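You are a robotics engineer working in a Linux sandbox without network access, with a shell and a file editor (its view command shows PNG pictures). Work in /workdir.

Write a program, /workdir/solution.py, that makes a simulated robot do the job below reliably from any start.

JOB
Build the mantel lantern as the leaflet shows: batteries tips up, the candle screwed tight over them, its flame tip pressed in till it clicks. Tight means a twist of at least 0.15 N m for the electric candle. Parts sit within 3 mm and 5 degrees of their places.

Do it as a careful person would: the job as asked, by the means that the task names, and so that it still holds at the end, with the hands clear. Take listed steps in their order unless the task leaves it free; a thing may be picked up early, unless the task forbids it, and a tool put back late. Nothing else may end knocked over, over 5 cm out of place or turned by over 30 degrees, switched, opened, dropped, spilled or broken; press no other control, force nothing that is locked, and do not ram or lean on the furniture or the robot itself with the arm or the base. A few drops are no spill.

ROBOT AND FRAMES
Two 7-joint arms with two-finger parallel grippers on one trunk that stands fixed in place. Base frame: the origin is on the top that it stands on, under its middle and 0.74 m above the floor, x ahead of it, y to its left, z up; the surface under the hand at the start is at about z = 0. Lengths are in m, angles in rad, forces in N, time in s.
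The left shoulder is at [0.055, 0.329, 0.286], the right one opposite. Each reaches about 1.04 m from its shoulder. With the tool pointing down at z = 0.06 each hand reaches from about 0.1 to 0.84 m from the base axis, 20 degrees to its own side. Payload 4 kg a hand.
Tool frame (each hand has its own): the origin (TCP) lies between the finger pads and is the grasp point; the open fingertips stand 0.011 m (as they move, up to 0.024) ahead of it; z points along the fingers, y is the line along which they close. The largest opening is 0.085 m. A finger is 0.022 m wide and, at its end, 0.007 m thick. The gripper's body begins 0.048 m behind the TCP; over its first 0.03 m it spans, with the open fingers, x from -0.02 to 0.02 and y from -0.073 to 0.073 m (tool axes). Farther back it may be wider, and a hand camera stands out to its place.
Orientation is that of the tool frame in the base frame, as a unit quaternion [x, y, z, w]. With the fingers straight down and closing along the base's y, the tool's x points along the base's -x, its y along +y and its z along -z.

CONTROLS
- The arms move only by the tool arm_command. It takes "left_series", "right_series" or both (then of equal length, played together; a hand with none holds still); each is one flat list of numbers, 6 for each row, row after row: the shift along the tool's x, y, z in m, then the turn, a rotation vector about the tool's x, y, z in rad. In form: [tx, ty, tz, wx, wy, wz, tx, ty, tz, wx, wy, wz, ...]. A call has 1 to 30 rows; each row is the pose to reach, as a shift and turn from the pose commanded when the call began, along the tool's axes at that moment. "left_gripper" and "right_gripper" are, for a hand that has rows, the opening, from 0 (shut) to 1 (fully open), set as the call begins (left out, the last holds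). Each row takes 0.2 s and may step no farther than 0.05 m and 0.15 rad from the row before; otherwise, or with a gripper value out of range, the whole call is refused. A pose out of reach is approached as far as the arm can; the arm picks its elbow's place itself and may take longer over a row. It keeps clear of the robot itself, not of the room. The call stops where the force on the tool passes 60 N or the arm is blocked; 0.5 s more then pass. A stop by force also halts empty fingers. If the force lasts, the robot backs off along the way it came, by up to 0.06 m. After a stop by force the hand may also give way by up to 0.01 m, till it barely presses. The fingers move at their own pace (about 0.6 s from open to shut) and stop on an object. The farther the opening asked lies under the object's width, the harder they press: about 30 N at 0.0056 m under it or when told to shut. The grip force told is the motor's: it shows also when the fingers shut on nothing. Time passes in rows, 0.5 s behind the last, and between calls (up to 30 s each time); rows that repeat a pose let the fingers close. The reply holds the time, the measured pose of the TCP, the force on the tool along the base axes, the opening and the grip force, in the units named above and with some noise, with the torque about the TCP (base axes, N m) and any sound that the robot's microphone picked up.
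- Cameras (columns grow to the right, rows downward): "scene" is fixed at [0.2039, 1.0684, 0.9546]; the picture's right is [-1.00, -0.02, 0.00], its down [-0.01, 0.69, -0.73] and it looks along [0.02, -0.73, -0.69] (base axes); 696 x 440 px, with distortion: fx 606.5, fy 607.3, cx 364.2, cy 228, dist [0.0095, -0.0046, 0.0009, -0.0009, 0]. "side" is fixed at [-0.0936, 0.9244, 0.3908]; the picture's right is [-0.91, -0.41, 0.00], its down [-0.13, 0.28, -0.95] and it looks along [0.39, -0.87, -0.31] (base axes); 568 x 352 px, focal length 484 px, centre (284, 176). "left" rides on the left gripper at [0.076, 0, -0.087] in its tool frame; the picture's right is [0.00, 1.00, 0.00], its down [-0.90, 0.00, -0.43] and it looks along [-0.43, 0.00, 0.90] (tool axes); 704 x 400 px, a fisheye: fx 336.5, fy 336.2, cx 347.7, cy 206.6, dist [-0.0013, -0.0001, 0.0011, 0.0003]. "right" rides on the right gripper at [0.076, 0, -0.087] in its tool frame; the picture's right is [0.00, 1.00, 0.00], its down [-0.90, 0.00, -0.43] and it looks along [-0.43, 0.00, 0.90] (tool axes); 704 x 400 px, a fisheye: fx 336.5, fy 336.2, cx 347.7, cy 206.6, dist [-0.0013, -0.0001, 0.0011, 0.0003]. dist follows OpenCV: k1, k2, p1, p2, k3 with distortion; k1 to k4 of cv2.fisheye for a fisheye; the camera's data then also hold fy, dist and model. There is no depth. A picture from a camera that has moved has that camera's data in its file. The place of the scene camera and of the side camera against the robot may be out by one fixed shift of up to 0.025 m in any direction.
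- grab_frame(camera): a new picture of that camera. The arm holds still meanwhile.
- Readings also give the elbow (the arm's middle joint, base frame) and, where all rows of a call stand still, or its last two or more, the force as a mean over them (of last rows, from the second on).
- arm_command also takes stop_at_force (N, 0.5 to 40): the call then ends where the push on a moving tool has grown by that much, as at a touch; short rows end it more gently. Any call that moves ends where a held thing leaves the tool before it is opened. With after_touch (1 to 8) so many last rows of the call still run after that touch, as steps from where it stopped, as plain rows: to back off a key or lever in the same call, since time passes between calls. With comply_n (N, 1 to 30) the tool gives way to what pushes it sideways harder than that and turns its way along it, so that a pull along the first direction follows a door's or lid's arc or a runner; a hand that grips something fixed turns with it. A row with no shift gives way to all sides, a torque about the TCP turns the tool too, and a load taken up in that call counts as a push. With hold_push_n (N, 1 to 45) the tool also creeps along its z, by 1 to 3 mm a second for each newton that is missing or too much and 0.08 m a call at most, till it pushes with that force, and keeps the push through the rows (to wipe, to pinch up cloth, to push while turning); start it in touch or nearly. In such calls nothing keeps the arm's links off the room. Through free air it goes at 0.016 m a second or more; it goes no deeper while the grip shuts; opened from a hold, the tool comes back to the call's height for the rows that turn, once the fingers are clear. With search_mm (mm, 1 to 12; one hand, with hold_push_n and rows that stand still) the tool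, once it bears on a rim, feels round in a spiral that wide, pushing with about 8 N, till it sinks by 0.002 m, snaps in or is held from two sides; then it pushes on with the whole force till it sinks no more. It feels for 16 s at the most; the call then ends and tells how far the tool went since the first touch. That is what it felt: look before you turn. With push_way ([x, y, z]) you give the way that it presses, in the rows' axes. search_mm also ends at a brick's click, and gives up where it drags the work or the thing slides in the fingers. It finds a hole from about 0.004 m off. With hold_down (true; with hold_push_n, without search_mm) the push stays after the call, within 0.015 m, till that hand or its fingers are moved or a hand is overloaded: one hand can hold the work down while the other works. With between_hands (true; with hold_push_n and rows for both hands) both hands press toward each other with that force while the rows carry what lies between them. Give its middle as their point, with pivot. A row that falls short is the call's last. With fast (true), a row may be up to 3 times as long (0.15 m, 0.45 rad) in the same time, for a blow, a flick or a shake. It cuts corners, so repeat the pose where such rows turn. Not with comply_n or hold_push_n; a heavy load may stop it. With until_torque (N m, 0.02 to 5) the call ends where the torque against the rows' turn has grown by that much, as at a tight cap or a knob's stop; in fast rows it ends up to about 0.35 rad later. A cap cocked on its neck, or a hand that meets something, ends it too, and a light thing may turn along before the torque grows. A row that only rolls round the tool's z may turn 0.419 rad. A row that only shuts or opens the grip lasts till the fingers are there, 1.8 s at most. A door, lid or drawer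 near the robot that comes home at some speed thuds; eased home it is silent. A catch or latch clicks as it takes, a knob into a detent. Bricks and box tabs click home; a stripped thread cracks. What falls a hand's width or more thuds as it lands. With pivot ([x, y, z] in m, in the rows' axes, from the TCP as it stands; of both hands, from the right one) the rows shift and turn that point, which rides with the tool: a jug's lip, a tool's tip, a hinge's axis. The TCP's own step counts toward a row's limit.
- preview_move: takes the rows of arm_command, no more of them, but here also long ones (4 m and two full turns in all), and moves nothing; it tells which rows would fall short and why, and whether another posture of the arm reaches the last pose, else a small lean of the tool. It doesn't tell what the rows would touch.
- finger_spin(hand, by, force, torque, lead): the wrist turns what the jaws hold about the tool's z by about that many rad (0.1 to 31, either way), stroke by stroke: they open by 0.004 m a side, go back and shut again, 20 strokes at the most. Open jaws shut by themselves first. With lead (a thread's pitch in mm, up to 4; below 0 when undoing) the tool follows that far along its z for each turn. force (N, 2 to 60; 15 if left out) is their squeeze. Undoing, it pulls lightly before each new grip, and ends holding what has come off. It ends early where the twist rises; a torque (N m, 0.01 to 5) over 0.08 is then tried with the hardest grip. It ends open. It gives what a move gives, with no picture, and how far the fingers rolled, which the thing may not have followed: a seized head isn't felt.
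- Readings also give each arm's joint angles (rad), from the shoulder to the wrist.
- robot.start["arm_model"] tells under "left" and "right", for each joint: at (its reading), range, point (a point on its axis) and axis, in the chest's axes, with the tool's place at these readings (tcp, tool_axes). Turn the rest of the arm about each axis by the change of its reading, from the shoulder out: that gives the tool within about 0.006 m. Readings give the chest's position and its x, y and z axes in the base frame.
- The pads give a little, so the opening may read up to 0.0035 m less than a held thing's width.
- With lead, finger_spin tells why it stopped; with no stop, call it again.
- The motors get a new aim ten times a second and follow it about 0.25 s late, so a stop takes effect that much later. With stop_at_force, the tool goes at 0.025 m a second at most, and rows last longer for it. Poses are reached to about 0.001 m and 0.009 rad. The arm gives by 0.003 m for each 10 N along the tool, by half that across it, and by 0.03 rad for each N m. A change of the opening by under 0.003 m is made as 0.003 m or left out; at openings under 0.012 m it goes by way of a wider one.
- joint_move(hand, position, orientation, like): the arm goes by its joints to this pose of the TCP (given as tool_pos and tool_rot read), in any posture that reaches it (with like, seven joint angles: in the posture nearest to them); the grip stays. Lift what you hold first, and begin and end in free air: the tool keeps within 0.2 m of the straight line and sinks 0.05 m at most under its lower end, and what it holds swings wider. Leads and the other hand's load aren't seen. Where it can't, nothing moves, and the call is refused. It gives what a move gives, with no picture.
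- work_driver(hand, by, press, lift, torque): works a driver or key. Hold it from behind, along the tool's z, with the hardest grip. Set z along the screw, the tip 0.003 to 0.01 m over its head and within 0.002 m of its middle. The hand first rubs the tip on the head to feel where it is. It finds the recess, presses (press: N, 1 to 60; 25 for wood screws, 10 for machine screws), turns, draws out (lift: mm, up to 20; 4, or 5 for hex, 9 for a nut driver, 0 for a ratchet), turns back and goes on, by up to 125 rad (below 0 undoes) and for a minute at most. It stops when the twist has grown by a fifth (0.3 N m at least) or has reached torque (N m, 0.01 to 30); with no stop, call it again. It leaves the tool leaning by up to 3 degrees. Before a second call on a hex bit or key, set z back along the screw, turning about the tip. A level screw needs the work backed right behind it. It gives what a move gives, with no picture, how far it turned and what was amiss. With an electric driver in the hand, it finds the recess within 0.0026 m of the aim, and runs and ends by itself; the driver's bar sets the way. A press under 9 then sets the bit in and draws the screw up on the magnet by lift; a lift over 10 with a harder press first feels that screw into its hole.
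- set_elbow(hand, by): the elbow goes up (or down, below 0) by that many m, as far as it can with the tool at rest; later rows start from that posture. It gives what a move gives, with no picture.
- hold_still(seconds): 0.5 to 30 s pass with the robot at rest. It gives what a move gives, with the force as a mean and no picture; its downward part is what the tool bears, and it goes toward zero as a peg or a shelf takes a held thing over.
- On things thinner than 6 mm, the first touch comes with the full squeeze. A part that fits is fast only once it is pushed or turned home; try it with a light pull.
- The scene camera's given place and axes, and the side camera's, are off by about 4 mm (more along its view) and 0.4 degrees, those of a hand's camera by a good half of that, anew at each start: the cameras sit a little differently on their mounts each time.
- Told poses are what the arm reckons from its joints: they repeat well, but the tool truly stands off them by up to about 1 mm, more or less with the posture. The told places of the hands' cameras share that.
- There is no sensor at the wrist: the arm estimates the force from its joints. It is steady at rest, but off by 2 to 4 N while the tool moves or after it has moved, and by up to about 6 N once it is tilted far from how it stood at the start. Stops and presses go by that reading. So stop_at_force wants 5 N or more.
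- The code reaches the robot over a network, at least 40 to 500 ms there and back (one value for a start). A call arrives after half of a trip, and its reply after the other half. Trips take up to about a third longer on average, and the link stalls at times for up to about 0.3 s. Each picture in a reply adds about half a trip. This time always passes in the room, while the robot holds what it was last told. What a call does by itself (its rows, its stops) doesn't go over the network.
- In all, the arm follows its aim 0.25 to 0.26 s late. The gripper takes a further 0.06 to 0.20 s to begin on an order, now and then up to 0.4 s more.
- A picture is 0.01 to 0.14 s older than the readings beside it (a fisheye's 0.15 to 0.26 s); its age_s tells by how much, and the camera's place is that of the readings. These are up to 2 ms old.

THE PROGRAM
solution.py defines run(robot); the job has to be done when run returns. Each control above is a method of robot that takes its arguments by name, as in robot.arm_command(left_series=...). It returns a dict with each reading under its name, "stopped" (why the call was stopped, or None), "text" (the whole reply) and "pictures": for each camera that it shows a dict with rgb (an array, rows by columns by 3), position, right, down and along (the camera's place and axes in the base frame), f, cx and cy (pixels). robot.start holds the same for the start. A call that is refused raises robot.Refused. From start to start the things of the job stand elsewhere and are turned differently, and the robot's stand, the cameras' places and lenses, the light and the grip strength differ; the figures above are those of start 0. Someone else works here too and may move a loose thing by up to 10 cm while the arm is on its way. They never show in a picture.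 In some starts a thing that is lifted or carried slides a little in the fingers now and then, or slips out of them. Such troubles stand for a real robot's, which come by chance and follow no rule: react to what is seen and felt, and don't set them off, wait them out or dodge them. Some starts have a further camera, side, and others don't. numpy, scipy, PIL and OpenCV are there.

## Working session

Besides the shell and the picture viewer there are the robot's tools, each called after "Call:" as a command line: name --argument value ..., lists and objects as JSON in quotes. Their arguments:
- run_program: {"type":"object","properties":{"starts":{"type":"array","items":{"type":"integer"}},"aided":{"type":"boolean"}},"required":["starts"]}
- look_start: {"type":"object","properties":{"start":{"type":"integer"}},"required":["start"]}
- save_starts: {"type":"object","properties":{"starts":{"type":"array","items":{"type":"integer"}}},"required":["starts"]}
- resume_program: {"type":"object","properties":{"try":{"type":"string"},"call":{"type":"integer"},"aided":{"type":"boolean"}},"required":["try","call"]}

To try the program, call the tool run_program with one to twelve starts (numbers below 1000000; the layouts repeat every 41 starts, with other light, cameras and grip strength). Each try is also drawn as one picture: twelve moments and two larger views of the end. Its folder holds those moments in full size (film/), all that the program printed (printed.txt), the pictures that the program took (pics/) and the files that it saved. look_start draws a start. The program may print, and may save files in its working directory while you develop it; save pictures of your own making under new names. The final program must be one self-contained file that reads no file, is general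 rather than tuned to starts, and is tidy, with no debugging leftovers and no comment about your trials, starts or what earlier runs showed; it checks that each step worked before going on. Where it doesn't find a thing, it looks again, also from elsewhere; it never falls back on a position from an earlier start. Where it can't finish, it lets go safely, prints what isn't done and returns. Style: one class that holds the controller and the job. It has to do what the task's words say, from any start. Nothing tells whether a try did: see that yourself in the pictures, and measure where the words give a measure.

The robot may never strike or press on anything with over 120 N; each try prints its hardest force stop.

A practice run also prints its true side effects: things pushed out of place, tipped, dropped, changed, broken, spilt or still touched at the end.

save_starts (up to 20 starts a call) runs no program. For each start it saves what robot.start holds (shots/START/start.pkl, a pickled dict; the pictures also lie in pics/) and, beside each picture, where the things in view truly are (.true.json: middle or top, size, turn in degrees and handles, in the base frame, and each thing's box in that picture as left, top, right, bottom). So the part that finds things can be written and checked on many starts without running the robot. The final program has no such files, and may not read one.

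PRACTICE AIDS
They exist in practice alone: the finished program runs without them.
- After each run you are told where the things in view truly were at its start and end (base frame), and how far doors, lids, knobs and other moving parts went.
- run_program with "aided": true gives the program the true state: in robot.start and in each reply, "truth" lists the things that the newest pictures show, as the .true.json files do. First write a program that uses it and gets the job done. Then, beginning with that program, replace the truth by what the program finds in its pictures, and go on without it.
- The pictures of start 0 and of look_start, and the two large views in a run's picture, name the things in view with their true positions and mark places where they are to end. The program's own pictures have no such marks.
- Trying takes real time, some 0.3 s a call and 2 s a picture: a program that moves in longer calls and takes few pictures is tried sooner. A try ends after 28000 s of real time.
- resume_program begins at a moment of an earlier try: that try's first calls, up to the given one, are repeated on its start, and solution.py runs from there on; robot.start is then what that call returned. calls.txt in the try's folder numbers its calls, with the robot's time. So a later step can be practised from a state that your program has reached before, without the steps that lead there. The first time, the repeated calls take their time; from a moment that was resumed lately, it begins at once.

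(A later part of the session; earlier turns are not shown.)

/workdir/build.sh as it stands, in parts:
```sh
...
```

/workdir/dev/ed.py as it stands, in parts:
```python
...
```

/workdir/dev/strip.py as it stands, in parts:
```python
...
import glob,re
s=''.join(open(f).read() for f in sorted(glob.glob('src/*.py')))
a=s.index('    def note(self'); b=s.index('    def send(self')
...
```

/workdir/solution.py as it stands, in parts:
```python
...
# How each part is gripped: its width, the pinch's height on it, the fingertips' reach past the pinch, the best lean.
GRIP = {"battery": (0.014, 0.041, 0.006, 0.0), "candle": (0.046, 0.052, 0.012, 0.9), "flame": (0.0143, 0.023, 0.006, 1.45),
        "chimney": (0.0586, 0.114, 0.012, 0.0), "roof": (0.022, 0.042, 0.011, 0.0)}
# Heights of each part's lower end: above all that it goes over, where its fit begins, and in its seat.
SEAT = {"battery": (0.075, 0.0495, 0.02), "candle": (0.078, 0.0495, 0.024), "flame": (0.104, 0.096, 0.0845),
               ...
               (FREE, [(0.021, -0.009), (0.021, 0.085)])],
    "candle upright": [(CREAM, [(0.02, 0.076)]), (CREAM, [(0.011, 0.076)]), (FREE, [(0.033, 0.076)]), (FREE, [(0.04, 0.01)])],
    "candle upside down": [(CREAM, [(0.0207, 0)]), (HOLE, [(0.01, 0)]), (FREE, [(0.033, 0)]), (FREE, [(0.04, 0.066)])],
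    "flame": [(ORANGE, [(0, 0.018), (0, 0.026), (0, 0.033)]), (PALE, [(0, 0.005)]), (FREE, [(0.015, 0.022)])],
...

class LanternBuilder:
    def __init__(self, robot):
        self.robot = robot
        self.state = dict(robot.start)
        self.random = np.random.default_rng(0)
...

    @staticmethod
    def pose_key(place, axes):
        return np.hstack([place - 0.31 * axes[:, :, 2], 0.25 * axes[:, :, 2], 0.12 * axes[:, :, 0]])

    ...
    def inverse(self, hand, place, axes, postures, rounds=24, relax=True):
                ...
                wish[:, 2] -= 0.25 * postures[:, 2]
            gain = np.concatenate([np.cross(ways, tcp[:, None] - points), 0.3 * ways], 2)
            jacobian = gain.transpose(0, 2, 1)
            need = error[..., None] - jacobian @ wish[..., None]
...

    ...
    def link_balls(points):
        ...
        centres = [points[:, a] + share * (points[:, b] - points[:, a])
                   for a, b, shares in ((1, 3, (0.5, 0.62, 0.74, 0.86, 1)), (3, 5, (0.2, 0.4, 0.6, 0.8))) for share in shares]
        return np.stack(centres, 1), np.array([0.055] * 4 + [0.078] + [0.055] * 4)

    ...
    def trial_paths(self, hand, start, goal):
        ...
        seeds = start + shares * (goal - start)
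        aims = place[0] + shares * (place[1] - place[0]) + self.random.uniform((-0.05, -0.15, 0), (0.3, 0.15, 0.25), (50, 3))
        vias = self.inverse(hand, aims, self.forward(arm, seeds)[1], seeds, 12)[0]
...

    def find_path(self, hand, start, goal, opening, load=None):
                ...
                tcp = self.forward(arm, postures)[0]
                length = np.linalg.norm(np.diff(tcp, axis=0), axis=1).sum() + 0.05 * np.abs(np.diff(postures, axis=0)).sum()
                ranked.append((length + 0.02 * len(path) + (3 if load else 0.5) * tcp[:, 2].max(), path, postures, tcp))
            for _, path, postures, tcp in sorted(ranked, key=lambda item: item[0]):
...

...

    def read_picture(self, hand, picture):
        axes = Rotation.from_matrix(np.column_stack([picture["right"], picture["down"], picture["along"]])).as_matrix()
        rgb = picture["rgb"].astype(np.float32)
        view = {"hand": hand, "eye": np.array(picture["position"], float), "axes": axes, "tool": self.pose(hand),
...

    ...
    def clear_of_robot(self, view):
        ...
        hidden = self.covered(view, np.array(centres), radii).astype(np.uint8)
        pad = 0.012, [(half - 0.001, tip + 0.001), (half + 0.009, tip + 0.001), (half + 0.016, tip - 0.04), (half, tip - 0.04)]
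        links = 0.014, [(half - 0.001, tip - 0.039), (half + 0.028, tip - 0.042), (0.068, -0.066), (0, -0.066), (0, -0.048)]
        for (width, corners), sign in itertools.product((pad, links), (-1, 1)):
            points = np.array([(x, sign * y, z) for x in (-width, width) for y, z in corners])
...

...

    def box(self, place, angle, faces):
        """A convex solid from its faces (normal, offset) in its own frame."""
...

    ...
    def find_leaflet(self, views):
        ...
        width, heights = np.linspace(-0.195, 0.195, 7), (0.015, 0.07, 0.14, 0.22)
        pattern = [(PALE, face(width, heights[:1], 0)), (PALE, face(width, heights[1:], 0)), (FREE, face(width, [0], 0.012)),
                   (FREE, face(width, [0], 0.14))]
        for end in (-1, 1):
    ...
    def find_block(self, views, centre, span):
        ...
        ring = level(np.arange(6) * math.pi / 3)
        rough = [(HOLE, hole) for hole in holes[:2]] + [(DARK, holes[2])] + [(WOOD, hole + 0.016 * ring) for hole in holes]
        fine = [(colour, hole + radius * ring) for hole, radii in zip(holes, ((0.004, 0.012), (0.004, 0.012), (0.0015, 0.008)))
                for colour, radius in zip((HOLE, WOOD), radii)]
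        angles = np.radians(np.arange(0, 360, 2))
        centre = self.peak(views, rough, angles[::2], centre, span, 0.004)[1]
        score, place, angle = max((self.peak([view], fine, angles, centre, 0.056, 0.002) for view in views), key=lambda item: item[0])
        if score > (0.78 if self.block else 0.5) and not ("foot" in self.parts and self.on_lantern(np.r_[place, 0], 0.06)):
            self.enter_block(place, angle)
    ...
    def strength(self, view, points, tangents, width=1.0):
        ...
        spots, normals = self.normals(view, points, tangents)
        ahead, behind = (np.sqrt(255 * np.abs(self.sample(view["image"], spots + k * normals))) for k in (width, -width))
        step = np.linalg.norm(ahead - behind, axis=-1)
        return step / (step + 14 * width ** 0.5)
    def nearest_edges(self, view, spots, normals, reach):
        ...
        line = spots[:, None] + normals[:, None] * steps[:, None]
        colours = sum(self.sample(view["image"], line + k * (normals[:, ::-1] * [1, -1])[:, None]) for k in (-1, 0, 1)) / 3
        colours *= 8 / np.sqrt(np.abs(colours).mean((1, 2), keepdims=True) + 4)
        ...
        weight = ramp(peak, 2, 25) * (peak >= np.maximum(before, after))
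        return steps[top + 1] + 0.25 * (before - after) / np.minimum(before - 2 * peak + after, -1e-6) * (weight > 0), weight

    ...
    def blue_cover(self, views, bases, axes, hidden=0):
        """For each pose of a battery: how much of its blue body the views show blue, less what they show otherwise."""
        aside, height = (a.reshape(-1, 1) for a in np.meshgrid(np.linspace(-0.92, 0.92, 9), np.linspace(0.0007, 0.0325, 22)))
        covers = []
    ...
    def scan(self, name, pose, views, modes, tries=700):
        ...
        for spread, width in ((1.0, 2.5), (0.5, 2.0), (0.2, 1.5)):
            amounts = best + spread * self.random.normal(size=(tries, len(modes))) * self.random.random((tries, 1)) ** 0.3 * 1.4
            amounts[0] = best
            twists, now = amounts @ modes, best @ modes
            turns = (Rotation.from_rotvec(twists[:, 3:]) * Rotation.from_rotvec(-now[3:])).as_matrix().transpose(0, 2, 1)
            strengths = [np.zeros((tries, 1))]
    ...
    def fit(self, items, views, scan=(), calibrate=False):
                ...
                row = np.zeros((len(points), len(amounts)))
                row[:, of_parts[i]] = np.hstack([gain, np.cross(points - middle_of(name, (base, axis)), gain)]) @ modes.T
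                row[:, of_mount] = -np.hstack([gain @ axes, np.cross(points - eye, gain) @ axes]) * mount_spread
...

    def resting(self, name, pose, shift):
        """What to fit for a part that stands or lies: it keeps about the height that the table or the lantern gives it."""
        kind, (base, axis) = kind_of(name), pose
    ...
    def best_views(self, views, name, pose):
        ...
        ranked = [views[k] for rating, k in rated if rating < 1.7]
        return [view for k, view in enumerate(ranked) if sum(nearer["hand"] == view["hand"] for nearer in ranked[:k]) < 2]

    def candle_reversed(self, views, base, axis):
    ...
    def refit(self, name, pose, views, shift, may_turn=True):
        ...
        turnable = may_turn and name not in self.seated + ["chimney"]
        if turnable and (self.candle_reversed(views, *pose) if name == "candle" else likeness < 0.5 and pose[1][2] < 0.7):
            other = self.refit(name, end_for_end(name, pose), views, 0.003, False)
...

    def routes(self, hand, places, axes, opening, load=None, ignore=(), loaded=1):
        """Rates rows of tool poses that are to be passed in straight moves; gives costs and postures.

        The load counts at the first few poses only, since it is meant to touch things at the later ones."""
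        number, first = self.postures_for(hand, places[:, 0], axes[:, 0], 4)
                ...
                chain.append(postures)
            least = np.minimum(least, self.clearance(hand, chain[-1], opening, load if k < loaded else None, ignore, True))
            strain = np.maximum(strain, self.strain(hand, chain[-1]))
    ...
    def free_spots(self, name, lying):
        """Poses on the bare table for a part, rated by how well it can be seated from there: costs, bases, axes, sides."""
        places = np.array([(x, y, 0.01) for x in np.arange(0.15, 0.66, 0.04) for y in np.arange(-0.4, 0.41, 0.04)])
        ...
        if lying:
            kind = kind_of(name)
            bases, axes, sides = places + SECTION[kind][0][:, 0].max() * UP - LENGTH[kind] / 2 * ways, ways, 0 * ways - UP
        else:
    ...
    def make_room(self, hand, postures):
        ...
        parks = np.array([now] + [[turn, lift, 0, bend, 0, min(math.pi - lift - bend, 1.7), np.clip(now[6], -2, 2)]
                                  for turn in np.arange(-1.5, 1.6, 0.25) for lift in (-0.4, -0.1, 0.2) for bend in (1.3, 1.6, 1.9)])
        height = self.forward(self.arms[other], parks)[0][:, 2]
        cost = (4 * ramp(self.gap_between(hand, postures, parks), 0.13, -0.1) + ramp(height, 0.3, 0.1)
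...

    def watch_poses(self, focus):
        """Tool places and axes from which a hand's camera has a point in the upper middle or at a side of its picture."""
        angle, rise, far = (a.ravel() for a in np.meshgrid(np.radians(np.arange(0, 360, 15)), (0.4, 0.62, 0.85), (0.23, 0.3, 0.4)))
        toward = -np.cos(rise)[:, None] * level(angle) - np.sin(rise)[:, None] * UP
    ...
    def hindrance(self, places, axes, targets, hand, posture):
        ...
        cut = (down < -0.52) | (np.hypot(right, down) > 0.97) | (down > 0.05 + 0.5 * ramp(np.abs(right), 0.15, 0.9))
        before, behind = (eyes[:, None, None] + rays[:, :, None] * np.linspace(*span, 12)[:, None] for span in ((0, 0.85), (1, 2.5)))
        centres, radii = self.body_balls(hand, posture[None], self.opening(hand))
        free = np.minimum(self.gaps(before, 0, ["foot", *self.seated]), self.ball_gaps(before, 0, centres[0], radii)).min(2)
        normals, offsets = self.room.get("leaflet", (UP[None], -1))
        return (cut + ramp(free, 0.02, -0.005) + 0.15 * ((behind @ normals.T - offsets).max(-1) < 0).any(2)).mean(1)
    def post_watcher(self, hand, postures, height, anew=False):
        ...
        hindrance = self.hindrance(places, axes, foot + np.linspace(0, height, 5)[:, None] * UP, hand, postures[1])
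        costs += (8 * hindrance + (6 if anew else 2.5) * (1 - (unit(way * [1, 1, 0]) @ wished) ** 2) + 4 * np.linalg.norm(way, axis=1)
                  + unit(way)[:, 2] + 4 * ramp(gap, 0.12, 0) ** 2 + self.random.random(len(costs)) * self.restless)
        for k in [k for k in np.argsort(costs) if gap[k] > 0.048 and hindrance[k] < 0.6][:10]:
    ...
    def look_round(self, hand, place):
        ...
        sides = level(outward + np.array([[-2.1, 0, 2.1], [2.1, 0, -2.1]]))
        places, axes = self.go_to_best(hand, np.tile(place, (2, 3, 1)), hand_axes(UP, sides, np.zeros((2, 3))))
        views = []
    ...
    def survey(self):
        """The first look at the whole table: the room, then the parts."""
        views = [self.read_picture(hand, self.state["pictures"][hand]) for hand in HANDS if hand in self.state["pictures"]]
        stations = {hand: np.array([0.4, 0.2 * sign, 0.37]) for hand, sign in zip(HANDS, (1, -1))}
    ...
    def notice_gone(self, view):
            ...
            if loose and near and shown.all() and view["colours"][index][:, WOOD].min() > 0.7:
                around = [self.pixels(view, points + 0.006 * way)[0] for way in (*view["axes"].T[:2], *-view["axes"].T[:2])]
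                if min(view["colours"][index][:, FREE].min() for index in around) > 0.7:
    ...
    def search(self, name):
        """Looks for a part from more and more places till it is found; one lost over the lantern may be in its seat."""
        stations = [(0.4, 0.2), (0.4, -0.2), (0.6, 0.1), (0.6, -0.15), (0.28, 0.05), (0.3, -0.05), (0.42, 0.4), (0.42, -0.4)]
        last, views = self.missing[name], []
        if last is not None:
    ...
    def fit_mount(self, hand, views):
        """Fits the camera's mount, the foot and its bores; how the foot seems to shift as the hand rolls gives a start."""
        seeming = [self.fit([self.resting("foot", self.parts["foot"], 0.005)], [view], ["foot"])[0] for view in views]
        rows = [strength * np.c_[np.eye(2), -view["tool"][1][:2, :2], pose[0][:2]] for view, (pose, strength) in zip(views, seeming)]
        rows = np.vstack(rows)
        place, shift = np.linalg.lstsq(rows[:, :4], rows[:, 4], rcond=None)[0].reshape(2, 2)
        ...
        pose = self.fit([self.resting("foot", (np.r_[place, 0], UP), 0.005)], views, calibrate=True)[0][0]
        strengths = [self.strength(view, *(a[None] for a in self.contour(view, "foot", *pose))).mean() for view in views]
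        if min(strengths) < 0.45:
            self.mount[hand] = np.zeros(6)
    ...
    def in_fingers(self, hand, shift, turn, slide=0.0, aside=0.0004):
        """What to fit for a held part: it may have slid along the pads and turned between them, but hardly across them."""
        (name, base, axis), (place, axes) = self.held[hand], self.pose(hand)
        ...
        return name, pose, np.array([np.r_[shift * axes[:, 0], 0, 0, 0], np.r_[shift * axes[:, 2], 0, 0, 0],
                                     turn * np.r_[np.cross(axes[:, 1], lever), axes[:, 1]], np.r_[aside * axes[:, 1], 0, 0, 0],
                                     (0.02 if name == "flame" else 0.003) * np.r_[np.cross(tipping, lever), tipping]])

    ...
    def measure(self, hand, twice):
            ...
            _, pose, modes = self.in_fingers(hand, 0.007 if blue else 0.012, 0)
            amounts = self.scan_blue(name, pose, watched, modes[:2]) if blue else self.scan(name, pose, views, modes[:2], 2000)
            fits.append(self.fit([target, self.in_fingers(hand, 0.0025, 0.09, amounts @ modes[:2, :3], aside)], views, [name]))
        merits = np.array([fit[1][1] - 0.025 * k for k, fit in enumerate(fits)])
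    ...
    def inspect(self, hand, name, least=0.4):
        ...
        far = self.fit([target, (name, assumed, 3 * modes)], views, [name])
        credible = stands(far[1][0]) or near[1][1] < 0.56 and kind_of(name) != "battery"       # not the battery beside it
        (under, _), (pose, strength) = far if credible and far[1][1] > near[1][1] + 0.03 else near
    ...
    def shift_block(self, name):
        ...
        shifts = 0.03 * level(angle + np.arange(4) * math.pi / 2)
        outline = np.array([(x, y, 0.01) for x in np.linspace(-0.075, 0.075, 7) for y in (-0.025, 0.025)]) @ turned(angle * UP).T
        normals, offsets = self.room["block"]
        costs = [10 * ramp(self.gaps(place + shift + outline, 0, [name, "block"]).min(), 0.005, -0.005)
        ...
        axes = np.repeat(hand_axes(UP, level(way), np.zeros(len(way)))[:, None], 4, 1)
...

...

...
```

```bash
cd /workdir && cp solution.py /tmp/before.py && cat > dev/wrap.py <<'E'
import glob
R=[
('''GRIP = {"battery": (0.014, 0.041, 0.006, 0.0), "candle": (0.046, 0.052, 0.012, 0.9), "flame": (0.0143, 0.023, 0.006, 1.45),
        "chimney": (0.0586, 0.114, 0.012, 0.0), "roof": (0.022, 0.042, 0.011, 0.0)}''',
'''GRIP = {"battery": (0.014, 0.041, 0.006, 0.0), "candle": (0.046, 0.052, 0.012, 0.9),
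        "flame": (0.0143, 0.023, 0.006, 1.45), "chimney": (0.0586, 0.114, 0.012, 0.0),
        "roof": (0.022, 0.042, 0.011, 0.0)}'''),
('''(FREE, [(0.033, 0.076)]), (FREE, [(0.04, 0.01)])],''','''(FREE, [(0.033, 0.076)]),
                       (FREE, [(0.04, 0.01)])],'''),
('''(3, 5, (0.2, 0.4, 0.6, 0.8))) for share in shares]''','''(3, 5, (0.2, 0.4, 0.6, 0.8)))
                   for share in shares]'''),
('''        aims = place[0] + shares * (place[1] - place[0]) + self.random.uniform((-0.05, -0.15, 0), (0.3, 0.15, 0.25), (50, 3))''',
'''        detours = self.random.uniform((-0.05, -0.15, 0), (0.3, 0.15, 0.25), (50, 3))
        aims = place[0] + shares * (place[1] - place[0]) + detours'''),
('''axis=1).sum() + 0.05 * np.abs(np.diff(postures, axis=0)).sum()''','''axis=1).sum()
                length += 0.05 * np.abs(np.diff(postures, axis=0)).sum()'''),
('''(half + 0.016, tip - 0.04), (half, tip - 0.04)]''','''(half + 0.016, tip - 0.04),
                      (half, tip - 0.04)]'''),
('''(0.068, -0.066), (0, -0.066), (0, -0.048)]''','''(0.068, -0.066), (0, -0.066),
                        (0, -0.048)]'''),
('''(PALE, face(width, heights[1:], 0)), (FREE, face(width, [0], 0.012)),
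                   (FREE''','''(PALE, face(width, heights[1:], 0)),
                   (FREE, face(width, [0], 0.012)), (FREE'''),
('''        rough = [(HOLE, hole) for hole in holes[:2]] + [(DARK, holes[2])] + [(WOOD, hole + 0.016 * ring) for hole in holes]
        fine = [(colour, hole + radius * ring) for hole, radii in zip(holes, ((0.004, 0.012), (0.004, 0.012), (0.0015, 0.008)))
''','''        rough = list(zip((HOLE, HOLE, DARK), holes)) + [(WOOD, hole + 0.016 * ring) for hole in holes]
        fine = [(colour, hole + radius * ring)
                for hole, radii in zip(holes, ((0.004, 0.012), (0.004, 0.012), (0.0015, 0.008)))
'''),
('''0.056, 0.002) for view in views), key=lambda item: item[0])''','''0.056, 0.002) for view in views),
                                  key=lambda item: item[0])'''),
('''        if score > (0.78 if self.block else 0.5) and not ("foot" in self.parts and self.on_lantern(np.r_[place, 0], 0.06)):''',
'''        on_foot = "foot" in self.parts and self.on_lantern(np.r_[place, 0], 0.06)
        if score > (0.78 if self.block else 0.5) and not on_foot:'''),
('''spots + k * normals))) for k in (width, -width))''','''spots + k * normals)))
                         for k in (width, -width))'''),
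('''        colours = sum(self.sample(view["image"], line + k * (normals[:, ::-1] * [1, -1])[:, None]) for k in (-1, 0, 1)) / 3''',
'''        along = (normals[:, ::-1] * [1, -1])[:, None]
        colours = sum(self.sample(view["image"], line + k * along) for k in (-1, 0, 1)) / 3'''),
('''        return steps[top + 1] + 0.25 * (before - after) / np.minimum(before - 2 * peak + after, -1e-6) * (weight > 0), weight''',
'''        between = 0.25 * (before - after) / np.minimum(before - 2 * peak + after, -1e-6)
        return steps[top + 1] + between * (weight > 0), weight'''),
('''        aside, height = (a.reshape(-1, 1) for a in np.meshgrid(np.linspace(-0.92, 0.92, 9), np.linspace(0.0007, 0.0325, 22)))''',
'''        grid = np.meshgrid(np.linspace(-0.92, 0.92, 9), np.linspace(0.0007, 0.0325, 22))
        aside, height = (a.reshape(-1, 1) for a in grid)'''),
('''            amounts = best + spread * self.random.normal(size=(tries, len(modes))) * self.random.random((tries, 1)) ** 0.3 * 1.4''',
'''            scatter = self.random.normal(size=(tries, len(modes))) * self.random.random((tries, 1)) ** 0.3
            amounts = best + 1.4 * spread * scatter'''),
('''            turns = (Rotation.from_rotvec(twists[:, 3:]) * Rotation.from_rotvec(-now[3:])).as_matrix().transpose(0, 2, 1)''',
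'''            turns = (turned(twists[:, 3:]) @ turned(-now[3:])).transpose(0, 2, 1)'''),
('''                row[:, of_parts[i]] = np.hstack([gain, np.cross(points - middle_of(name, (base, axis)), gain)]) @ modes.T''',
'''                levers = points - middle_of(name, (base, axis))
                row[:, of_parts[i]] = np.hstack([gain, np.cross(levers, gain)]) @ modes.T'''),
('''"""What to fit for a part that stands or lies: it keeps about the height that the table or the lantern gives it."""''',
'''"""What to fit for a part that stands or lies: it keeps about the height of what it rests on."""'''),
('''enumerate(ranked) if sum(nearer''','''enumerate(ranked)
                if sum(nearer'''),
('''        if turnable and (self.candle_reversed(views, *pose) if name == "candle" else likeness < 0.5 and pose[1][2] < 0.7):''',
'''        doubtful = likeness < 0.5 and pose[1][2] < 0.7
        if turnable and (self.candle_reversed(views, *pose) if name == "candle" else doubtful):'''),
('''            least = np.minimum(least, self.clearance(hand, chain[-1], opening, load if k < loaded else None, ignore, True))''',
'''            least = np.minimum(least, self.clearance(hand, chain[-1], opening, None if k else load, ignore, True))'''),
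('''opening, load=None, ignore=(), loaded=1):''','''opening, load=None, ignore=()):'''),
('''The load counts at the first few poses only''','''The load counts at the first pose only'''),
('''"""Poses on the bare table for a part, rated by how well it can be seated from there: costs, bases, axes, sides."""''',
'''"""Poses on the bare table for a part, rated by how well it can be seated next: costs, bases, axes, sides."""'''),
('''            kind = kind_of(name)
            bases, axes, sides = places + SECTION[kind][0][:, 0].max() * UP - LENGTH[kind] / 2 * ways, ways, 0 * ways - UP''',
'''            radius, half = SECTION[kind_of(name)][0][:, 0].max(), LENGTH[kind_of(name)] / 2
            bases, axes, sides = places + radius * UP - half * ways, ways, 0 * ways - UP'''),
('''for lift in (-0.4, -0.1, 0.2) for bend''','''for lift in (-0.4, -0.1, 0.2)
                                  for bend'''),
('''"""Tool places and axes from which a hand's camera has a point in the upper middle or at a side of its picture."""
        angle, rise, far = (a.ravel() for a in np.meshgrid(np.radians(np.arange(0, 360, 15)), (0.4, 0.62, 0.85), (0.23, 0.3, 0.4)))''',
'''"""Tool places and axes from which a hand's camera sees a point past the fingers: above or beside them."""
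        grid = np.meshgrid(np.radians(np.arange(0, 360, 15)), (0.4, 0.62, 0.85), (0.23, 0.3, 0.4))
        angle, rise, far = (a.ravel() for a in grid)'''),
('''    def watch_poses(self, focus):''','''    @staticmethod
    def watch_poses(focus):'''),
('''    def box(self, place, angle, faces):''','''    @staticmethod
    def box(place, angle, faces):'''),
('''    def resting(self, name, pose, shift):''','''    @staticmethod
    def resting(name, pose, shift):'''),
('''[:, None] for span in ((0, 0.85), (1, 2.5)))''','''[:, None]
                          for span in ((0, 0.85), (1, 2.5)))'''),
('''["foot", *self.seated]), self.ball_gaps(before''','''["foot", *self.seated]),
                          self.ball_gaps(before'''),
('''** 2) + 4 * np.linalg.norm(way, axis=1)
                  + unit(way)[:, 2] + 4 * ramp(gap, 0.12, 0) ** 2 + self''','''** 2)
                  + 4 * np.linalg.norm(way, axis=1) + unit(way)[:, 2] + 4 * ramp(gap, 0.12, 0) ** 2
                  + self'''),
('''        views = [self.read_picture(hand, self.state["pictures"][hand]) for hand in HANDS if hand in self.state["pictures"]]''',
'''        pictures = self.state["pictures"]
        views = [self.read_picture(hand, pictures[hand]) for hand in HANDS if hand in pictures]'''),
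('''                around = [self.pixels(view, points + 0.006 * way)[0] for way in (*view["axes"].T[:2], *-view["axes"].T[:2])]''',
'''                around = [self.pixels(view, points + aside * way)[0]
                          for way in view["axes"].T[:2] for aside in (-0.006, 0.006)]'''),
('''(0.28, 0.05), (0.3, -0.05), (0.42, 0.4)''','''(0.28, 0.05), (0.3, -0.05),
                    (0.42, 0.4)'''),
('''"""Fits the camera's mount, the foot and its bores; how the foot seems to shift as the hand rolls gives a start."""''',
'''"""Fits the camera's mount, the foot and its bores, beginning with the foot's seeming shift as the hand rolls."""'''),
('''        rows = [strength * np.c_[np.eye(2), -view["tool"][1][:2, :2], pose[0][:2]] for view, (pose, strength) in zip(views, seeming)]
        rows = np.vstack(rows)''','''        rows = np.vstack([strength * np.c_[np.eye(2), -view["tool"][1][:2, :2], pose[0][:2]]
                          for view, (pose, strength) in zip(views, seeming)])'''),
('''*pose))).mean() for view in views]''','''*pose))).mean()
                     for view in views]'''),
('''"""What to fit for a held part: it may have slid along the pads and turned between them, but hardly across them."""''',
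'''"""What to fit for a held part: it may have slid and turned between the pads, but hardly across them."""'''),
('''axes[:, 1]], np.r_[aside * axes[:, 1], 0, 0, 0],''','''axes[:, 1]],
                                     np.r_[aside * axes[:, 1], 0, 0, 0],'''),
('''            amounts = self.scan_blue(name, pose, watched, modes[:2]) if blue else self.scan(name, pose, views, modes[:2], 2000)
            fits.append(self.fit([target, self.in_fingers(hand, 0.0025, 0.09, amounts @ modes[:2, :3], aside)], views, [name]))''',
'''            amounts = (self.scan_blue(name, pose, watched, modes[:2]) if blue
                       else self.scan(name, pose, views, modes[:2], 2000))
            slid = self.in_fingers(hand, 0.0025, 0.09, amounts @ modes[:2, :3], aside)
            fits.append(self.fit([target, slid], views, [name]))'''),
('''!= "battery"       # not the battery beside it''','''!= "battery"    # not its neighbour'''),
('''        outline = np.array([(x, y, 0.01) for x in np.linspace(-0.075, 0.075, 7) for y in (-0.025, 0.025)]) @ turned(angle * UP).T''',
'''        outline = np.array([(x, y, 0.01) for x in np.linspace(-0.075, 0.075, 7) for y in (-0.025, 0.025)])
        outline = outline @ turned(angle * UP).T'''),
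('''hand, (above, grip, moved, clear), axes''','''hand, (_, grip, moved, clear), axes'''),
('''            self.reach(hand, *self.tool_poses(self.held[hand], np.r_[seat[:2], max(base[2], entry + 0.002)], UP, side), within=0.0003)''',
'''            over = np.r_[seat[:2], max(base[2], entry + 0.002)]
            self.reach(hand, *self.tool_poses(self.held[hand], over, UP, side), within=0.0003)'''),
('''            if reply.get("heard") or reply["stopped"] or self.state[hand + "_force"][2] > 45 or name != "flame" and left < 0:''',
'''            hard = reply["stopped"] or self.state[hand + "_force"][2] > 45
            if reply.get("heard") or hard or name != "flame" and left < 0:'''),
('''        places, axes = self.go_to_best(hand, np.tile(place, (2, 3, 1))''','''        _, axes = self.go_to_best(hand, np.tile(place, (2, 3, 1))'''),
('''    def read_picture(self, hand, picture):
''','''    def read_picture(self, hand, picture):
        """A view: the picture with its camera, its colours against the wood, and the pixels that count."""
'''),
('''    def build(self):
''','''    def build(self):
        """The whole job, in the leaflet's order."""
'''),
('''            except Setback as setback:
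                print("Setback:", setback)''','''            except (Setback, self.robot.Refused) as setback:
                print("Setback:", setback)'''),
('''        raise reason
''','''        raise Setback(reason)
'''),
('''class LanternBuilder:
''','''class LanternBuilder:
    """Sees with the hands' cameras, plans clear moves for both arms, and builds the lantern step by step."""

'''),
]
F={f:open(f).read() for f in sorted(glob.glob('src/*.py'))}
for a,b in R:
    hits=[f for f in F if a in F[f]]
    if len(hits)!=1 or F[hits[0]].count(a)!=1: print('PROBLEM',len(hits),a[:70]); continue
    F[hits[0]]=F[hits[0]].replace(a,b)
for f,s in F.items(): open(f,'w').write(s)
E
grep -n "loaded" src/*.py | cut -c1-80; python3 dev/wrap.py; python3 dev/strip.py; python3 -m py_compile solution.py; python3 dev/lint.py;  awk 'length>120 {print FNR": "$0}' solution.py
```

```text
src/40_planning.py:4:    def routes(self, hand, places, axes, opening, load=None
src/40_planning.py:20:            least = np.minimum(least, self.clearance(hand,
no doc __init__ 18
1762 lines; >120: 1 >130: 0 121
['                print("Setback:", setback)', '            print("The lantern is built.")', '            print(f"Not done: {\', \'.join(left)} ({setback}).")', '            print(f"The hands are not clear ({setback}).")']
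1341:         """Fits the camera's mount, the foot and its bores, beginning with the foot's seeming shift as the hand rolls."""
```

```bash
cd /workdir && python3 - <<'E'
import sys; sys.path.insert(0,'dev')
from ed import sub
sub('50','''"""Fits the camera's mount, the foot and its bores, beginning with the foot's seeming shift as the hand rolls."""''','''"""Fits the camera's mount, the foot and its bores; the foot's seeming shift with the roll is a first guess."""''')
E
./build.sh; python3 -m py_compile solution.py; cp solution.py dev/good_040.py; python3 dev/t20.py 8:0 17:1 | cut -c1-250
```

```text
Traceback (most recent call last):
  File "/workdir/dev/t20.py", line 22, in <module>
    try: b.persist(b.install,n)
         ~~~~~~~~~^^^^^^^^^^^^^
  File "/workdir/solution.py", line 1759, in persist
    return step(*arguments)
  File "/workdir/solution.py", line 1723, in install
    self.seat(holder or self.take(name))
                        ~~~~~~~~~^^^^^^
  File "/workdir/solution.py", line 1709, in take
    self.pick(*plan)
    ~~~~~~~~~^^^^^^^
  File "/workdir/dev/t9.py", line 17, in pick
    def pick(s,h,load,*a): s.w={h:width_of(load)}; super().pick(h,load,*a)
                                                   ~~~~~~~~~~~~^^^^^^^^^^^
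  File "/workdir/solution.py", line 1485, in pick
    if share or self.best_views(views, name, self.parts[name]):
                ~~~~~~~~~~~~~~~^^^^^^^^^^^^^^^^^^^^^^^^^^^^^^^
  File "/workdir/solution.py", line 908, in best_views
    rated = sorted((np.linalg.norm(view["eye"] - points[2]) + 2 * (1 - self.pixels(view, points)[1].mean()), k)
  File "/workdir/solution.py", line 908, in <genexpr>
    rated = sorted((np.linalg.norm(view["eye"] - points[2]) + 2 * (1 - self.pixels(view, points)[1].mean()), k)
                                   ~~~~^^^^^^^
KeyError: 'eye'
```

Call:
run_program --starts '[147,148,149,150,192,152,165,166,168,177,181,184]'

```text
start 147: the program ran to its end; ended at 716 s after 408 calls; force stops 0; side effects: none; picture: runs/040_start147/film.png
truly, at the start (base frame, m): lantern foot middle [0.484, -0.096, 0.025], turned -98.0 degrees; battery middle [0.169, -0.018, 0.025], turned 64.0 degrees; battery middle [0.425, 0.027, 0.025], turned -58.0 degrees; frosted glass chimney middle [0.64, 0.007, 0.068], turned 59.0 degrees; lantern roof middle [0.61, -0.222, 0.025], turned 77.0 degrees; electric candle middle [0.072, -0.119, 0.023], turned 39.0 degrees; flame tip middle [0.117, 0.016, 0.007], turned -169.0 degrees; leaflet middle [0.568, 0.197, 0.133], turned 9.0 degrees
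truly, at the end (base frame, m): lantern foot middle [0.484, -0.095, 0.025], turned -102.0 degrees; battery middle [0.482, -0.104, 0.045], turned -172.0 degrees; battery middle [0.486, -0.087, 0.045], turned -62.0 degrees; frosted glass chimney middle [0.484, -0.096, 0.088], turned 46.0 degrees; lantern roof middle [0.485, -0.096, 0.171], turned 93.0 degrees; electric candle middle [0.484, -0.095, 0.058], turned -42.0 degrees; flame tip middle [0.484, -0.095, 0.107], turned -137.0 degrees; parts block middle [0.265, -0.06, 0.009], turned 0.0 degrees; leaflet middle [0.568, 0.197, 0.133], turned 9.0 degrees
Setback: the fingers did not close on the candle
Setback: the candle is not where it was
The lantern is built.

start 148: the program ran to its end; ended at 619 s after 361 calls; force stops 0; side effects: none; picture: runs/040_start148/film.png
truly, at the start (base frame, m): lantern foot middle [0.599, 0.059, 0.025], turned -174.0 degrees; battery middle [0.442, -0.06, 0.025], turned -103.0 degrees; battery middle [0.376, -0.041, 0.025], turned 170.0 degrees; frosted glass chimney middle [0.758, -0.065, 0.068], turned 18.0 degrees; lantern roof middle [0.534, -0.074, 0.025], turned 116.0 degrees; electric candle middle [0.328, 0.023, 0.023], turned 86.0 degrees; flame tip middle [0.615, -0.162, 0.007], turned 177.0 degrees; leaflet middle [0.468, 0.277, 0.133], turned 9.0 degrees; parts block middle [0.265, -0.06, 0.009], turned 0.0 degrees
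truly, at the end (base frame, m): lantern foot middle [0.6, 0.058, 0.025], turned -177.0 degrees; battery middle [0.591, 0.057, 0.045], turned -98.0 degrees; battery middle [0.608, 0.059, 0.045], turned -169.0 degrees; frosted glass chimney middle [0.6, 0.058, 0.088], turned 29.0 degrees; lantern roof middle [0.601, 0.058, 0.171], turned 131.0 degrees; electric candle middle [0.6, 0.058, 0.058], turned -174.0 degrees; flame tip middle [0.6, 0.058, 0.107], turned -108.0 degrees; parts block middle [0.265, -0.06, 0.009], turned 0.0 degrees; leaflet middle [0.468, 0.277, 0.133], turned 9.0 degrees
Setback: the chimney does not stand in its seat
The lantern is built.

start 149: the program ran to its end; ended at 743 s after 354 calls; force stops 0; side effects: none; picture: runs/040_start149/film.png
truly, at the start (base frame, m): lantern foot middle [0.399, -0.022, 0.025], turned -140.0 degrees; battery middle [0.51, -0.026, 0.025], turned 64.0 degrees; battery middle [0.502, 0.073, 0.025], turned 4.0 degrees; frosted glass chimney middle [0.107, 0.02, 0.068], turned 43.0 degrees; lantern roof middle [0.25, 0.031, 0.025], turned -156.0 degrees; electric candle middle [0.75, 0.109, 0.023], turned -87.0 degrees; flame tip middle [0.789, -0.023, 0.007], turned 53.0 degrees; leaflet middle [0.461, -0.274, 0.133], turned 175.0 degrees; parts block middle [0.635, 0.06, 0.009], turned -180.0 degrees
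truly, at the end (base frame, m): lantern foot middle [0.399, -0.022, 0.025], turned -143.0 degrees; battery middle [0.406, -0.017, 0.045], turned 52.0 degrees; battery middle [0.393, -0.027, 0.045], turned 41.0 degrees; frosted glass chimney middle [0.399, -0.021, 0.088], turned -1.0 degrees; lantern roof middle [0.399, -0.021, 0.171], turned -176.0 degrees; electric candle middle [0.399, -0.022, 0.058], turned 40.0 degrees; flame tip middle [0.399, -0.022, 0.107], turned -162.0 degrees; parts block middle [0.635, 0.06, 0.009], turned -180.0 degrees; leaflet middle [0.461, -0.274, 0.133], turned 175.0 degrees
The lantern is built.

start 150: the program ran to its end; ended at 586 s after 348 calls; force stops 0; side effects: none; picture: runs/040_start150/film.png
truly, at the start (base frame, m): lantern foot middle [0.637, -0.168, 0.025], turned -87.0 degrees; battery middle [0.19, 0.014, 0.025], turned 62.0 degrees; battery middle [0.571, -0.07, 0.025], turned -46.0 degrees; frosted glass chimney middle [0.849, -0.109, 0.068], turned -112.0 degrees; lantern roof middle [0.577, 0.008, 0.025], turned 149.0 degrees; electric candle middle [0.255, 0.067, 0.023], turned 68.0 degrees; flame tip middle [0.468, -0.141, 0.007], turned -116.0 degrees; leaflet middle [0.497, 0.281, 0.133], turned -6.0 degrees; parts block middle [0.265, -0.06, 0.009], turned 0.0 degrees
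truly, at the end (base frame, m): lantern foot middle [0.637, -0.168, 0.025], turned -89.0 degrees; battery middle [0.637, -0.176, 0.045], turned 20.0 degrees; battery middle [0.636, -0.159, 0.045], turned -56.0 degrees; frosted glass chimney middle [0.637, -0.168, 0.088], turned -113.0 degrees; lantern roof middle [0.638, -0.168, 0.171], turned 133.0 degrees; electric candle middle [0.637, -0.168, 0.058], turned 84.0 degrees; flame tip middle [0.637, -0.168, 0.107], turned -104.0 degrees; parts block middle [0.265, -0.06, 0.009], turned 0.0 degrees; leaflet middle [0.497, 0.281, 0.133], turned -6.0 degrees
The lantern is built.

start 192: the program ran to its end; ended at 808 s after 473 calls; force stops 0; side effects: none; picture: runs/040_start192/film.png
truly, at the start (base frame, m): lantern foot middle [0.218, -0.345, 0.025], turned 103.0 degrees; battery middle [0.119, 0.168, 0.025], turned -73.0 degrees; battery middle [0.408, 0.264, 0.025], turned -66.0 degrees; frosted glass chimney middle [0.36, -0.258, 0.068], turned 1.0 degrees; lantern roof middle [0.233, -0.122, 0.025], turned 0.0 degrees; electric candle middle [0.028, 0.117, 0.023], turned 144.0 degrees; flame tip middle [0.265, -0.219, 0.007], turned -70.0 degrees; leaflet middle [0.562, -0.267, 0.133], turned -101.0 degrees; parts block middle [0.24, 0.035, 0.009], turned -90.0 degrees
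truly, at the end (base frame, m): lantern foot middle [0.216, -0.345, 0.025], turned 92.0 degrees; battery middle [0.216, -0.337, 0.045], turned -138.0 degrees; frosted glass chimney middle [0.216, -0.346, 0.088], turned 41.0 degrees; lantern roof middle [0.216, -0.345, 0.171], turned -54.0 degrees; electric candle middle [0.216, -0.345, 0.058], turned -54.0 degrees; flame tip middle [0.216, -0.345, 0.107], turned 95.0 degrees; parts block middle [0.24, 0.035, 0.009], turned -90.0 degrees; leaflet middle [0.562, -0.267, 0.133], turned -101.0 degrees
Setback: the battery 2 slipped out of the fingers
Setback: the flame does not sit in the fingers as it did
Setback: the flame does not sit in the fingers as it did
Setback: the flame does not sit in the fingers as it did
Setback: the flame does not sit in the fingers as it did
The lantern is built.

start 152: the program ran to its end; ended at 582 s after 365 calls; force stops 0; side effects: none; picture: runs/040_start152/film.png
truly, at the start (base frame, m): lantern foot middle [0.473, 0.101, 0.025], turned -175.0 degrees; battery middle [0.504, -0.002, 0.025], turned -68.0 degrees; battery middle [0.556, -0.039, 0.025], turned -166.0 degrees; frosted glass chimney middle [0.183, -0.007, 0.068], turned 4.0 degrees; lantern roof middle [0.284, 0.073, 0.025], turned -87.0 degrees; electric candle middle [0.761, 0.145, 0.023], turned 121.0 degrees; flame tip middle [0.703, -0.013, 0.007], turned 113.0 degrees; leaflet middle [0.455, -0.234, 0.133], turned 166.0 degrees; parts block middle [0.635, 0.06, 0.009], turned -180.0 degrees
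truly, at the end (base frame, m): lantern foot middle [0.474, 0.102, 0.025], turned -178.0 degrees; battery middle [0.482, 0.102, 0.045], turned -60.0 degrees; battery middle [0.465, 0.101, 0.045], turned -110.0 degrees; frosted glass chimney middle [0.473, 0.102, 0.088], turned -20.0 degrees; lantern roof middle [0.474, 0.102, 0.171], turned -103.0 degrees; electric candle middle [0.474, 0.102, 0.058], turned 49.0 degrees; flame tip middle [0.474, 0.102, 0.107], turned 84.0 degrees; parts block middle [0.635, 0.06, 0.009], turned -180.0 degrees; leaflet middle [0.455, -0.234, 0.133], turned 166.0 degrees
Setback: the roof is not where it was
The lantern is built.

start 165: the program ran to its end; ended at 780 s after 436 calls; force stops 0; side effects: none; picture: runs/040_start165/film.png
truly, at the start (base frame, m): lantern foot middle [0.429, 0.123, 0.025], turned 5.0 degrees; battery middle [0.67, 0.109, 0.007], turned -4.0 degrees; battery middle [0.826, -0.089, 0.025], turned -136.0 degrees; frosted glass chimney middle [0.347, -0.06, 0.068], turned 142.0 degrees; lantern roof middle [0.191, 0.138, 0.025], turned 22.0 degrees; electric candle middle [0.639, 0.217, 0.023], turned -163.0 degrees; flame tip middle [0.291, 0.14, 0.007], turned 132.0 degrees; leaflet middle [0.473, -0.287, 0.133], turned -180.0 degrees; parts block middle [0.638, 0.052, 0.009], turned 152.0 degrees
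truly, at the end (base frame, m): lantern foot middle [0.429, 0.123, 0.025], turned 2.0 degrees; battery middle [0.437, 0.124, 0.045], turned 38.0 degrees; battery middle [0.42, 0.123, 0.045], turned -147.0 degrees; frosted glass chimney middle [0.43, 0.123, 0.088], turned 156.0 degrees; lantern roof middle [0.43, 0.124, 0.171], turned -6.0 degrees; electric candle middle [0.429, 0.123, 0.058], turned -149.0 degrees; flame tip middle [0.429, 0.123, 0.107], turned -87.0 degrees; parts block middle [0.638, 0.052, 0.009], turned 152.0 degrees
Setback: the battery 1 is not where it was
Setback: the chimney slipped out of the fingers
Setback: the chimney does not sit in the fingers as it did
Setback: the chimney does not sit in the fingers as it did
The lantern is built.

start 166: the program ran to its end; ended at 852 s after 476 calls; force stops 0; side effects: none; picture: runs/040_start166/film.png
truly, at the start (base frame, m): lantern foot middle [0.331, -0.157, 0.025], turned 144.0 degrees; battery middle [0.087, -0.018, 0.025], turned 87.0 degrees; battery middle [0.151, -0.292, 0.025], turned -92.0 degrees; frosted glass chimney middle [0.381, -0.431, 0.068], turned 151.0 degrees; lantern roof middle [0.269, -0.332, 0.025], turned 173.0 degrees; electric candle middle [0.293, 0.216, 0.023], turned 122.0 degrees; flame tip middle [0.138, -0.182, 0.007], turned -95.0 degrees; parts block middle [0.24, 0.035, 0.009], turned -90.0 degrees; leaflet middle [0.563, -0.208, 0.133], turned -88.0 degrees
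truly, at the end (base frame, m): lantern foot middle [0.33, -0.157, 0.025], turned 140.0 degrees; battery middle [0.337, -0.163, 0.045], turned 42.0 degrees; battery middle [0.324, -0.152, 0.045], turned -47.0 degrees; frosted glass chimney middle [0.33, -0.157, 0.088], turned -157.0 degrees; lantern roof middle [0.33, -0.156, 0.171], turned -128.0 degrees; electric candle middle [0.33, -0.157, 0.058], turned 59.0 degrees; flame tip middle [0.33, -0.157, 0.107], turned 67.0 degrees; parts block middle [0.24, 0.034, 0.009], turned -90.0 degrees; leaflet middle [0.563, -0.208, 0.133], turned -88.0 degrees
Setback: the battery 1 slipped out of the fingers
Setback: the battery 1 is not where it was
Setback: the battery 1 is not where it was
Setback: the candle is not where it was
Setback: the roof slipped out of the fingers
The lantern is built.

start 168: the program ran to its end; ended at 595 s after 344 calls; force stops 0; side effects: none; picture: runs/040_start168/film.png
truly, at the start (base frame, m): lantern foot middle [0.448, -0.013, 0.025], turned -99.0 degrees; battery middle [0.76, -0.063, 0.025], turned 175.0 degrees; battery middle [0.553, -0.031, 0.025], turned -61.0 degrees; frosted glass chimney middle [0.061, 0.168, 0.068], turned 24.0 degrees; lantern roof middle [0.284, 0.025, 0.025], turned -122.0 degrees; electric candle middle [0.574, 0.276, 0.023], turned -103.0 degrees; flame tip middle [0.629, -0.043, 0.007], turned -4.0 degrees; leaflet middle [0.52, -0.277, 0.133], turned 164.0 degrees; parts block middle [0.635, 0.06, 0.009], turned 180.0 degrees
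truly, at the end (base frame, m): lantern foot middle [0.449, -0.013, 0.025], turned -102.0 degrees; battery middle [0.451, -0.004, 0.045], turned 103.0 degrees; battery middle [0.448, -0.021, 0.045], turned -64.0 degrees; frosted glass chimney middle [0.45, -0.013, 0.088], turned -32.0 degrees; lantern roof middle [0.45, -0.012, 0.171], turned -142.0 degrees; electric candle middle [0.449, -0.013, 0.058], turned 59.0 degrees; flame tip middle [0.449, -0.013, 0.107], turned 58.0 degrees; parts block middle [0.635, 0.06, 0.009], turned 180.0 degrees; leaflet middle [0.52, -0.277, 0.133], turned 164.0 degrees
The lantern is built.

start 177: the program ran to its end; ended at 658 s after 390 calls; force stops 0; side effects: none; picture: runs/040_start177/film.png
truly, at the start (base frame, m): lantern foot middle [0.219, -0.135, 0.025], turned 152.0 degrees; battery middle [0.405, 0.048, 0.025], turned 50.0 degrees; battery middle [0.288, -0.031, 0.025], turned 78.0 degrees; frosted glass chimney middle [0.146, -0.426, 0.068], turned -171.0 degrees; lantern roof middle [0.238, -0.282, 0.025], turned 26.0 degrees; electric candle middle [0.254, 0.195, 0.023], turned -158.0 degrees; flame tip middle [0.3, 0.159, 0.007], turned -134.0 degrees; leaflet middle [0.512, -0.282, 0.133], turned -106.0 degrees; parts block middle [0.24, 0.035, 0.009], turned -90.0 degrees
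truly, at the end (base frame, m): lantern foot middle [0.218, -0.135, 0.025], turned 144.0 degrees; frosted glass chimney middle [0.219, -0.136, 0.088], turned -123.0 degrees; lantern roof middle [0.219, -0.136, 0.171], turned 14.0 degrees; electric candle middle [0.218, -0.135, 0.058], turned 9.0 degrees; flame tip middle [0.218, -0.135, 0.107], turned 75.0 degrees; parts block middle [0.24, 0.035, 0.009], turned -90.0 degrees; leaflet middle [0.512, -0.282, 0.133], turned -106.0 degrees
The lantern is built.

start 181: the program ran to its end; ended at 661 s after 374 calls; force stops 0; side effects: none; picture: runs/040_start181/film.png
truly, at the start (base frame, m): lantern foot middle [0.478, 0.019, 0.025], turned -105.0 degrees; battery middle [0.392, -0.21, 0.025], turned 107.0 degrees; battery middle [0.112, -0.043, 0.025], turned 21.0 degrees; frosted glass chimney middle [0.605, -0.02, 0.068], turned 28.0 degrees; lantern roof middle [0.681, -0.154, 0.025], turned -113.0 degrees; electric candle middle [0.29, 0.01, 0.023], turned 80.0 degrees; flame tip middle [0.324, -0.06, 0.007], turned -36.0 degrees; leaflet middle [0.524, 0.244, 0.133], turned 9.0 degrees; parts block middle [0.234, -0.054, 0.009], turned -5.0 degrees
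truly, at the end (base frame, m): lantern foot middle [0.478, 0.02, 0.025], turned -110.0 degrees; battery middle [0.481, 0.028, 0.045], turned 131.0 degrees; battery middle [0.475, 0.012, 0.045], turned -51.0 degrees; frosted glass chimney middle [0.478, 0.019, 0.088], turned 36.0 degrees; lantern roof middle [0.479, 0.02, 0.171], turned -89.0 degrees; electric candle middle [0.478, 0.02, 0.058], turned -137.0 degrees; flame tip middle [0.478, 0.02, 0.107], turned -150.0 degrees; parts block middle [0.205, -0.052, 0.009], turned -4.0 degrees; leaflet middle [0.524, 0.244, 0.133], turned 9.0 degrees
The lantern is built.

start 184: the program ran to its end; ended at 624 s after 376 calls; force stops 0; side effects: none; picture: runs/040_start184/film.png
truly, at the start (base frame, m): lantern foot middle [0.308, -0.161, 0.025], turned -109.0 degrees; battery middle [0.344, -0.065, 0.025], turned 94.0 degrees; battery middle [0.143, -0.149, 0.025], turned -129.0 degrees; frosted glass chimney middle [0.294, -0.41, 0.068], turned 64.0 degrees; lantern roof middle [0.216, -0.3, 0.025], turned -25.0 degrees; electric candle middle [0.146, -0.042, 0.023], turned -2.0 degrees; flame tip middle [0.211, 0.24, 0.007], turned 156.0 degrees; leaflet middle [0.549, -0.195, 0.133], turned -85.0 degrees; parts block middle [0.24, 0.035, 0.009], turned -90.0 degrees
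truly, at the end (base frame, m): lantern foot middle [0.308, -0.162, 0.025], turned -110.0 degrees; battery middle [0.311, -0.153, 0.045], turned 81.0 degrees; battery middle [0.306, -0.17, 0.045], turned -151.0 degrees; frosted glass chimney middle [0.308, -0.162, 0.088], turned 112.0 degrees; lantern roof middle [0.308, -0.162, 0.171], turned -45.0 degrees; electric candle middle [0.308, -0.162, 0.058], turned 95.0 degrees; flame tip middle [0.308, -0.162, 0.107], turned -95.0 degrees; parts block middle [0.24, 0.035, 0.009], turned -90.0 degrees; leaflet middle [0.549, -0.195, 0.133], turned -85.0 degrees
The lantern is built.
```

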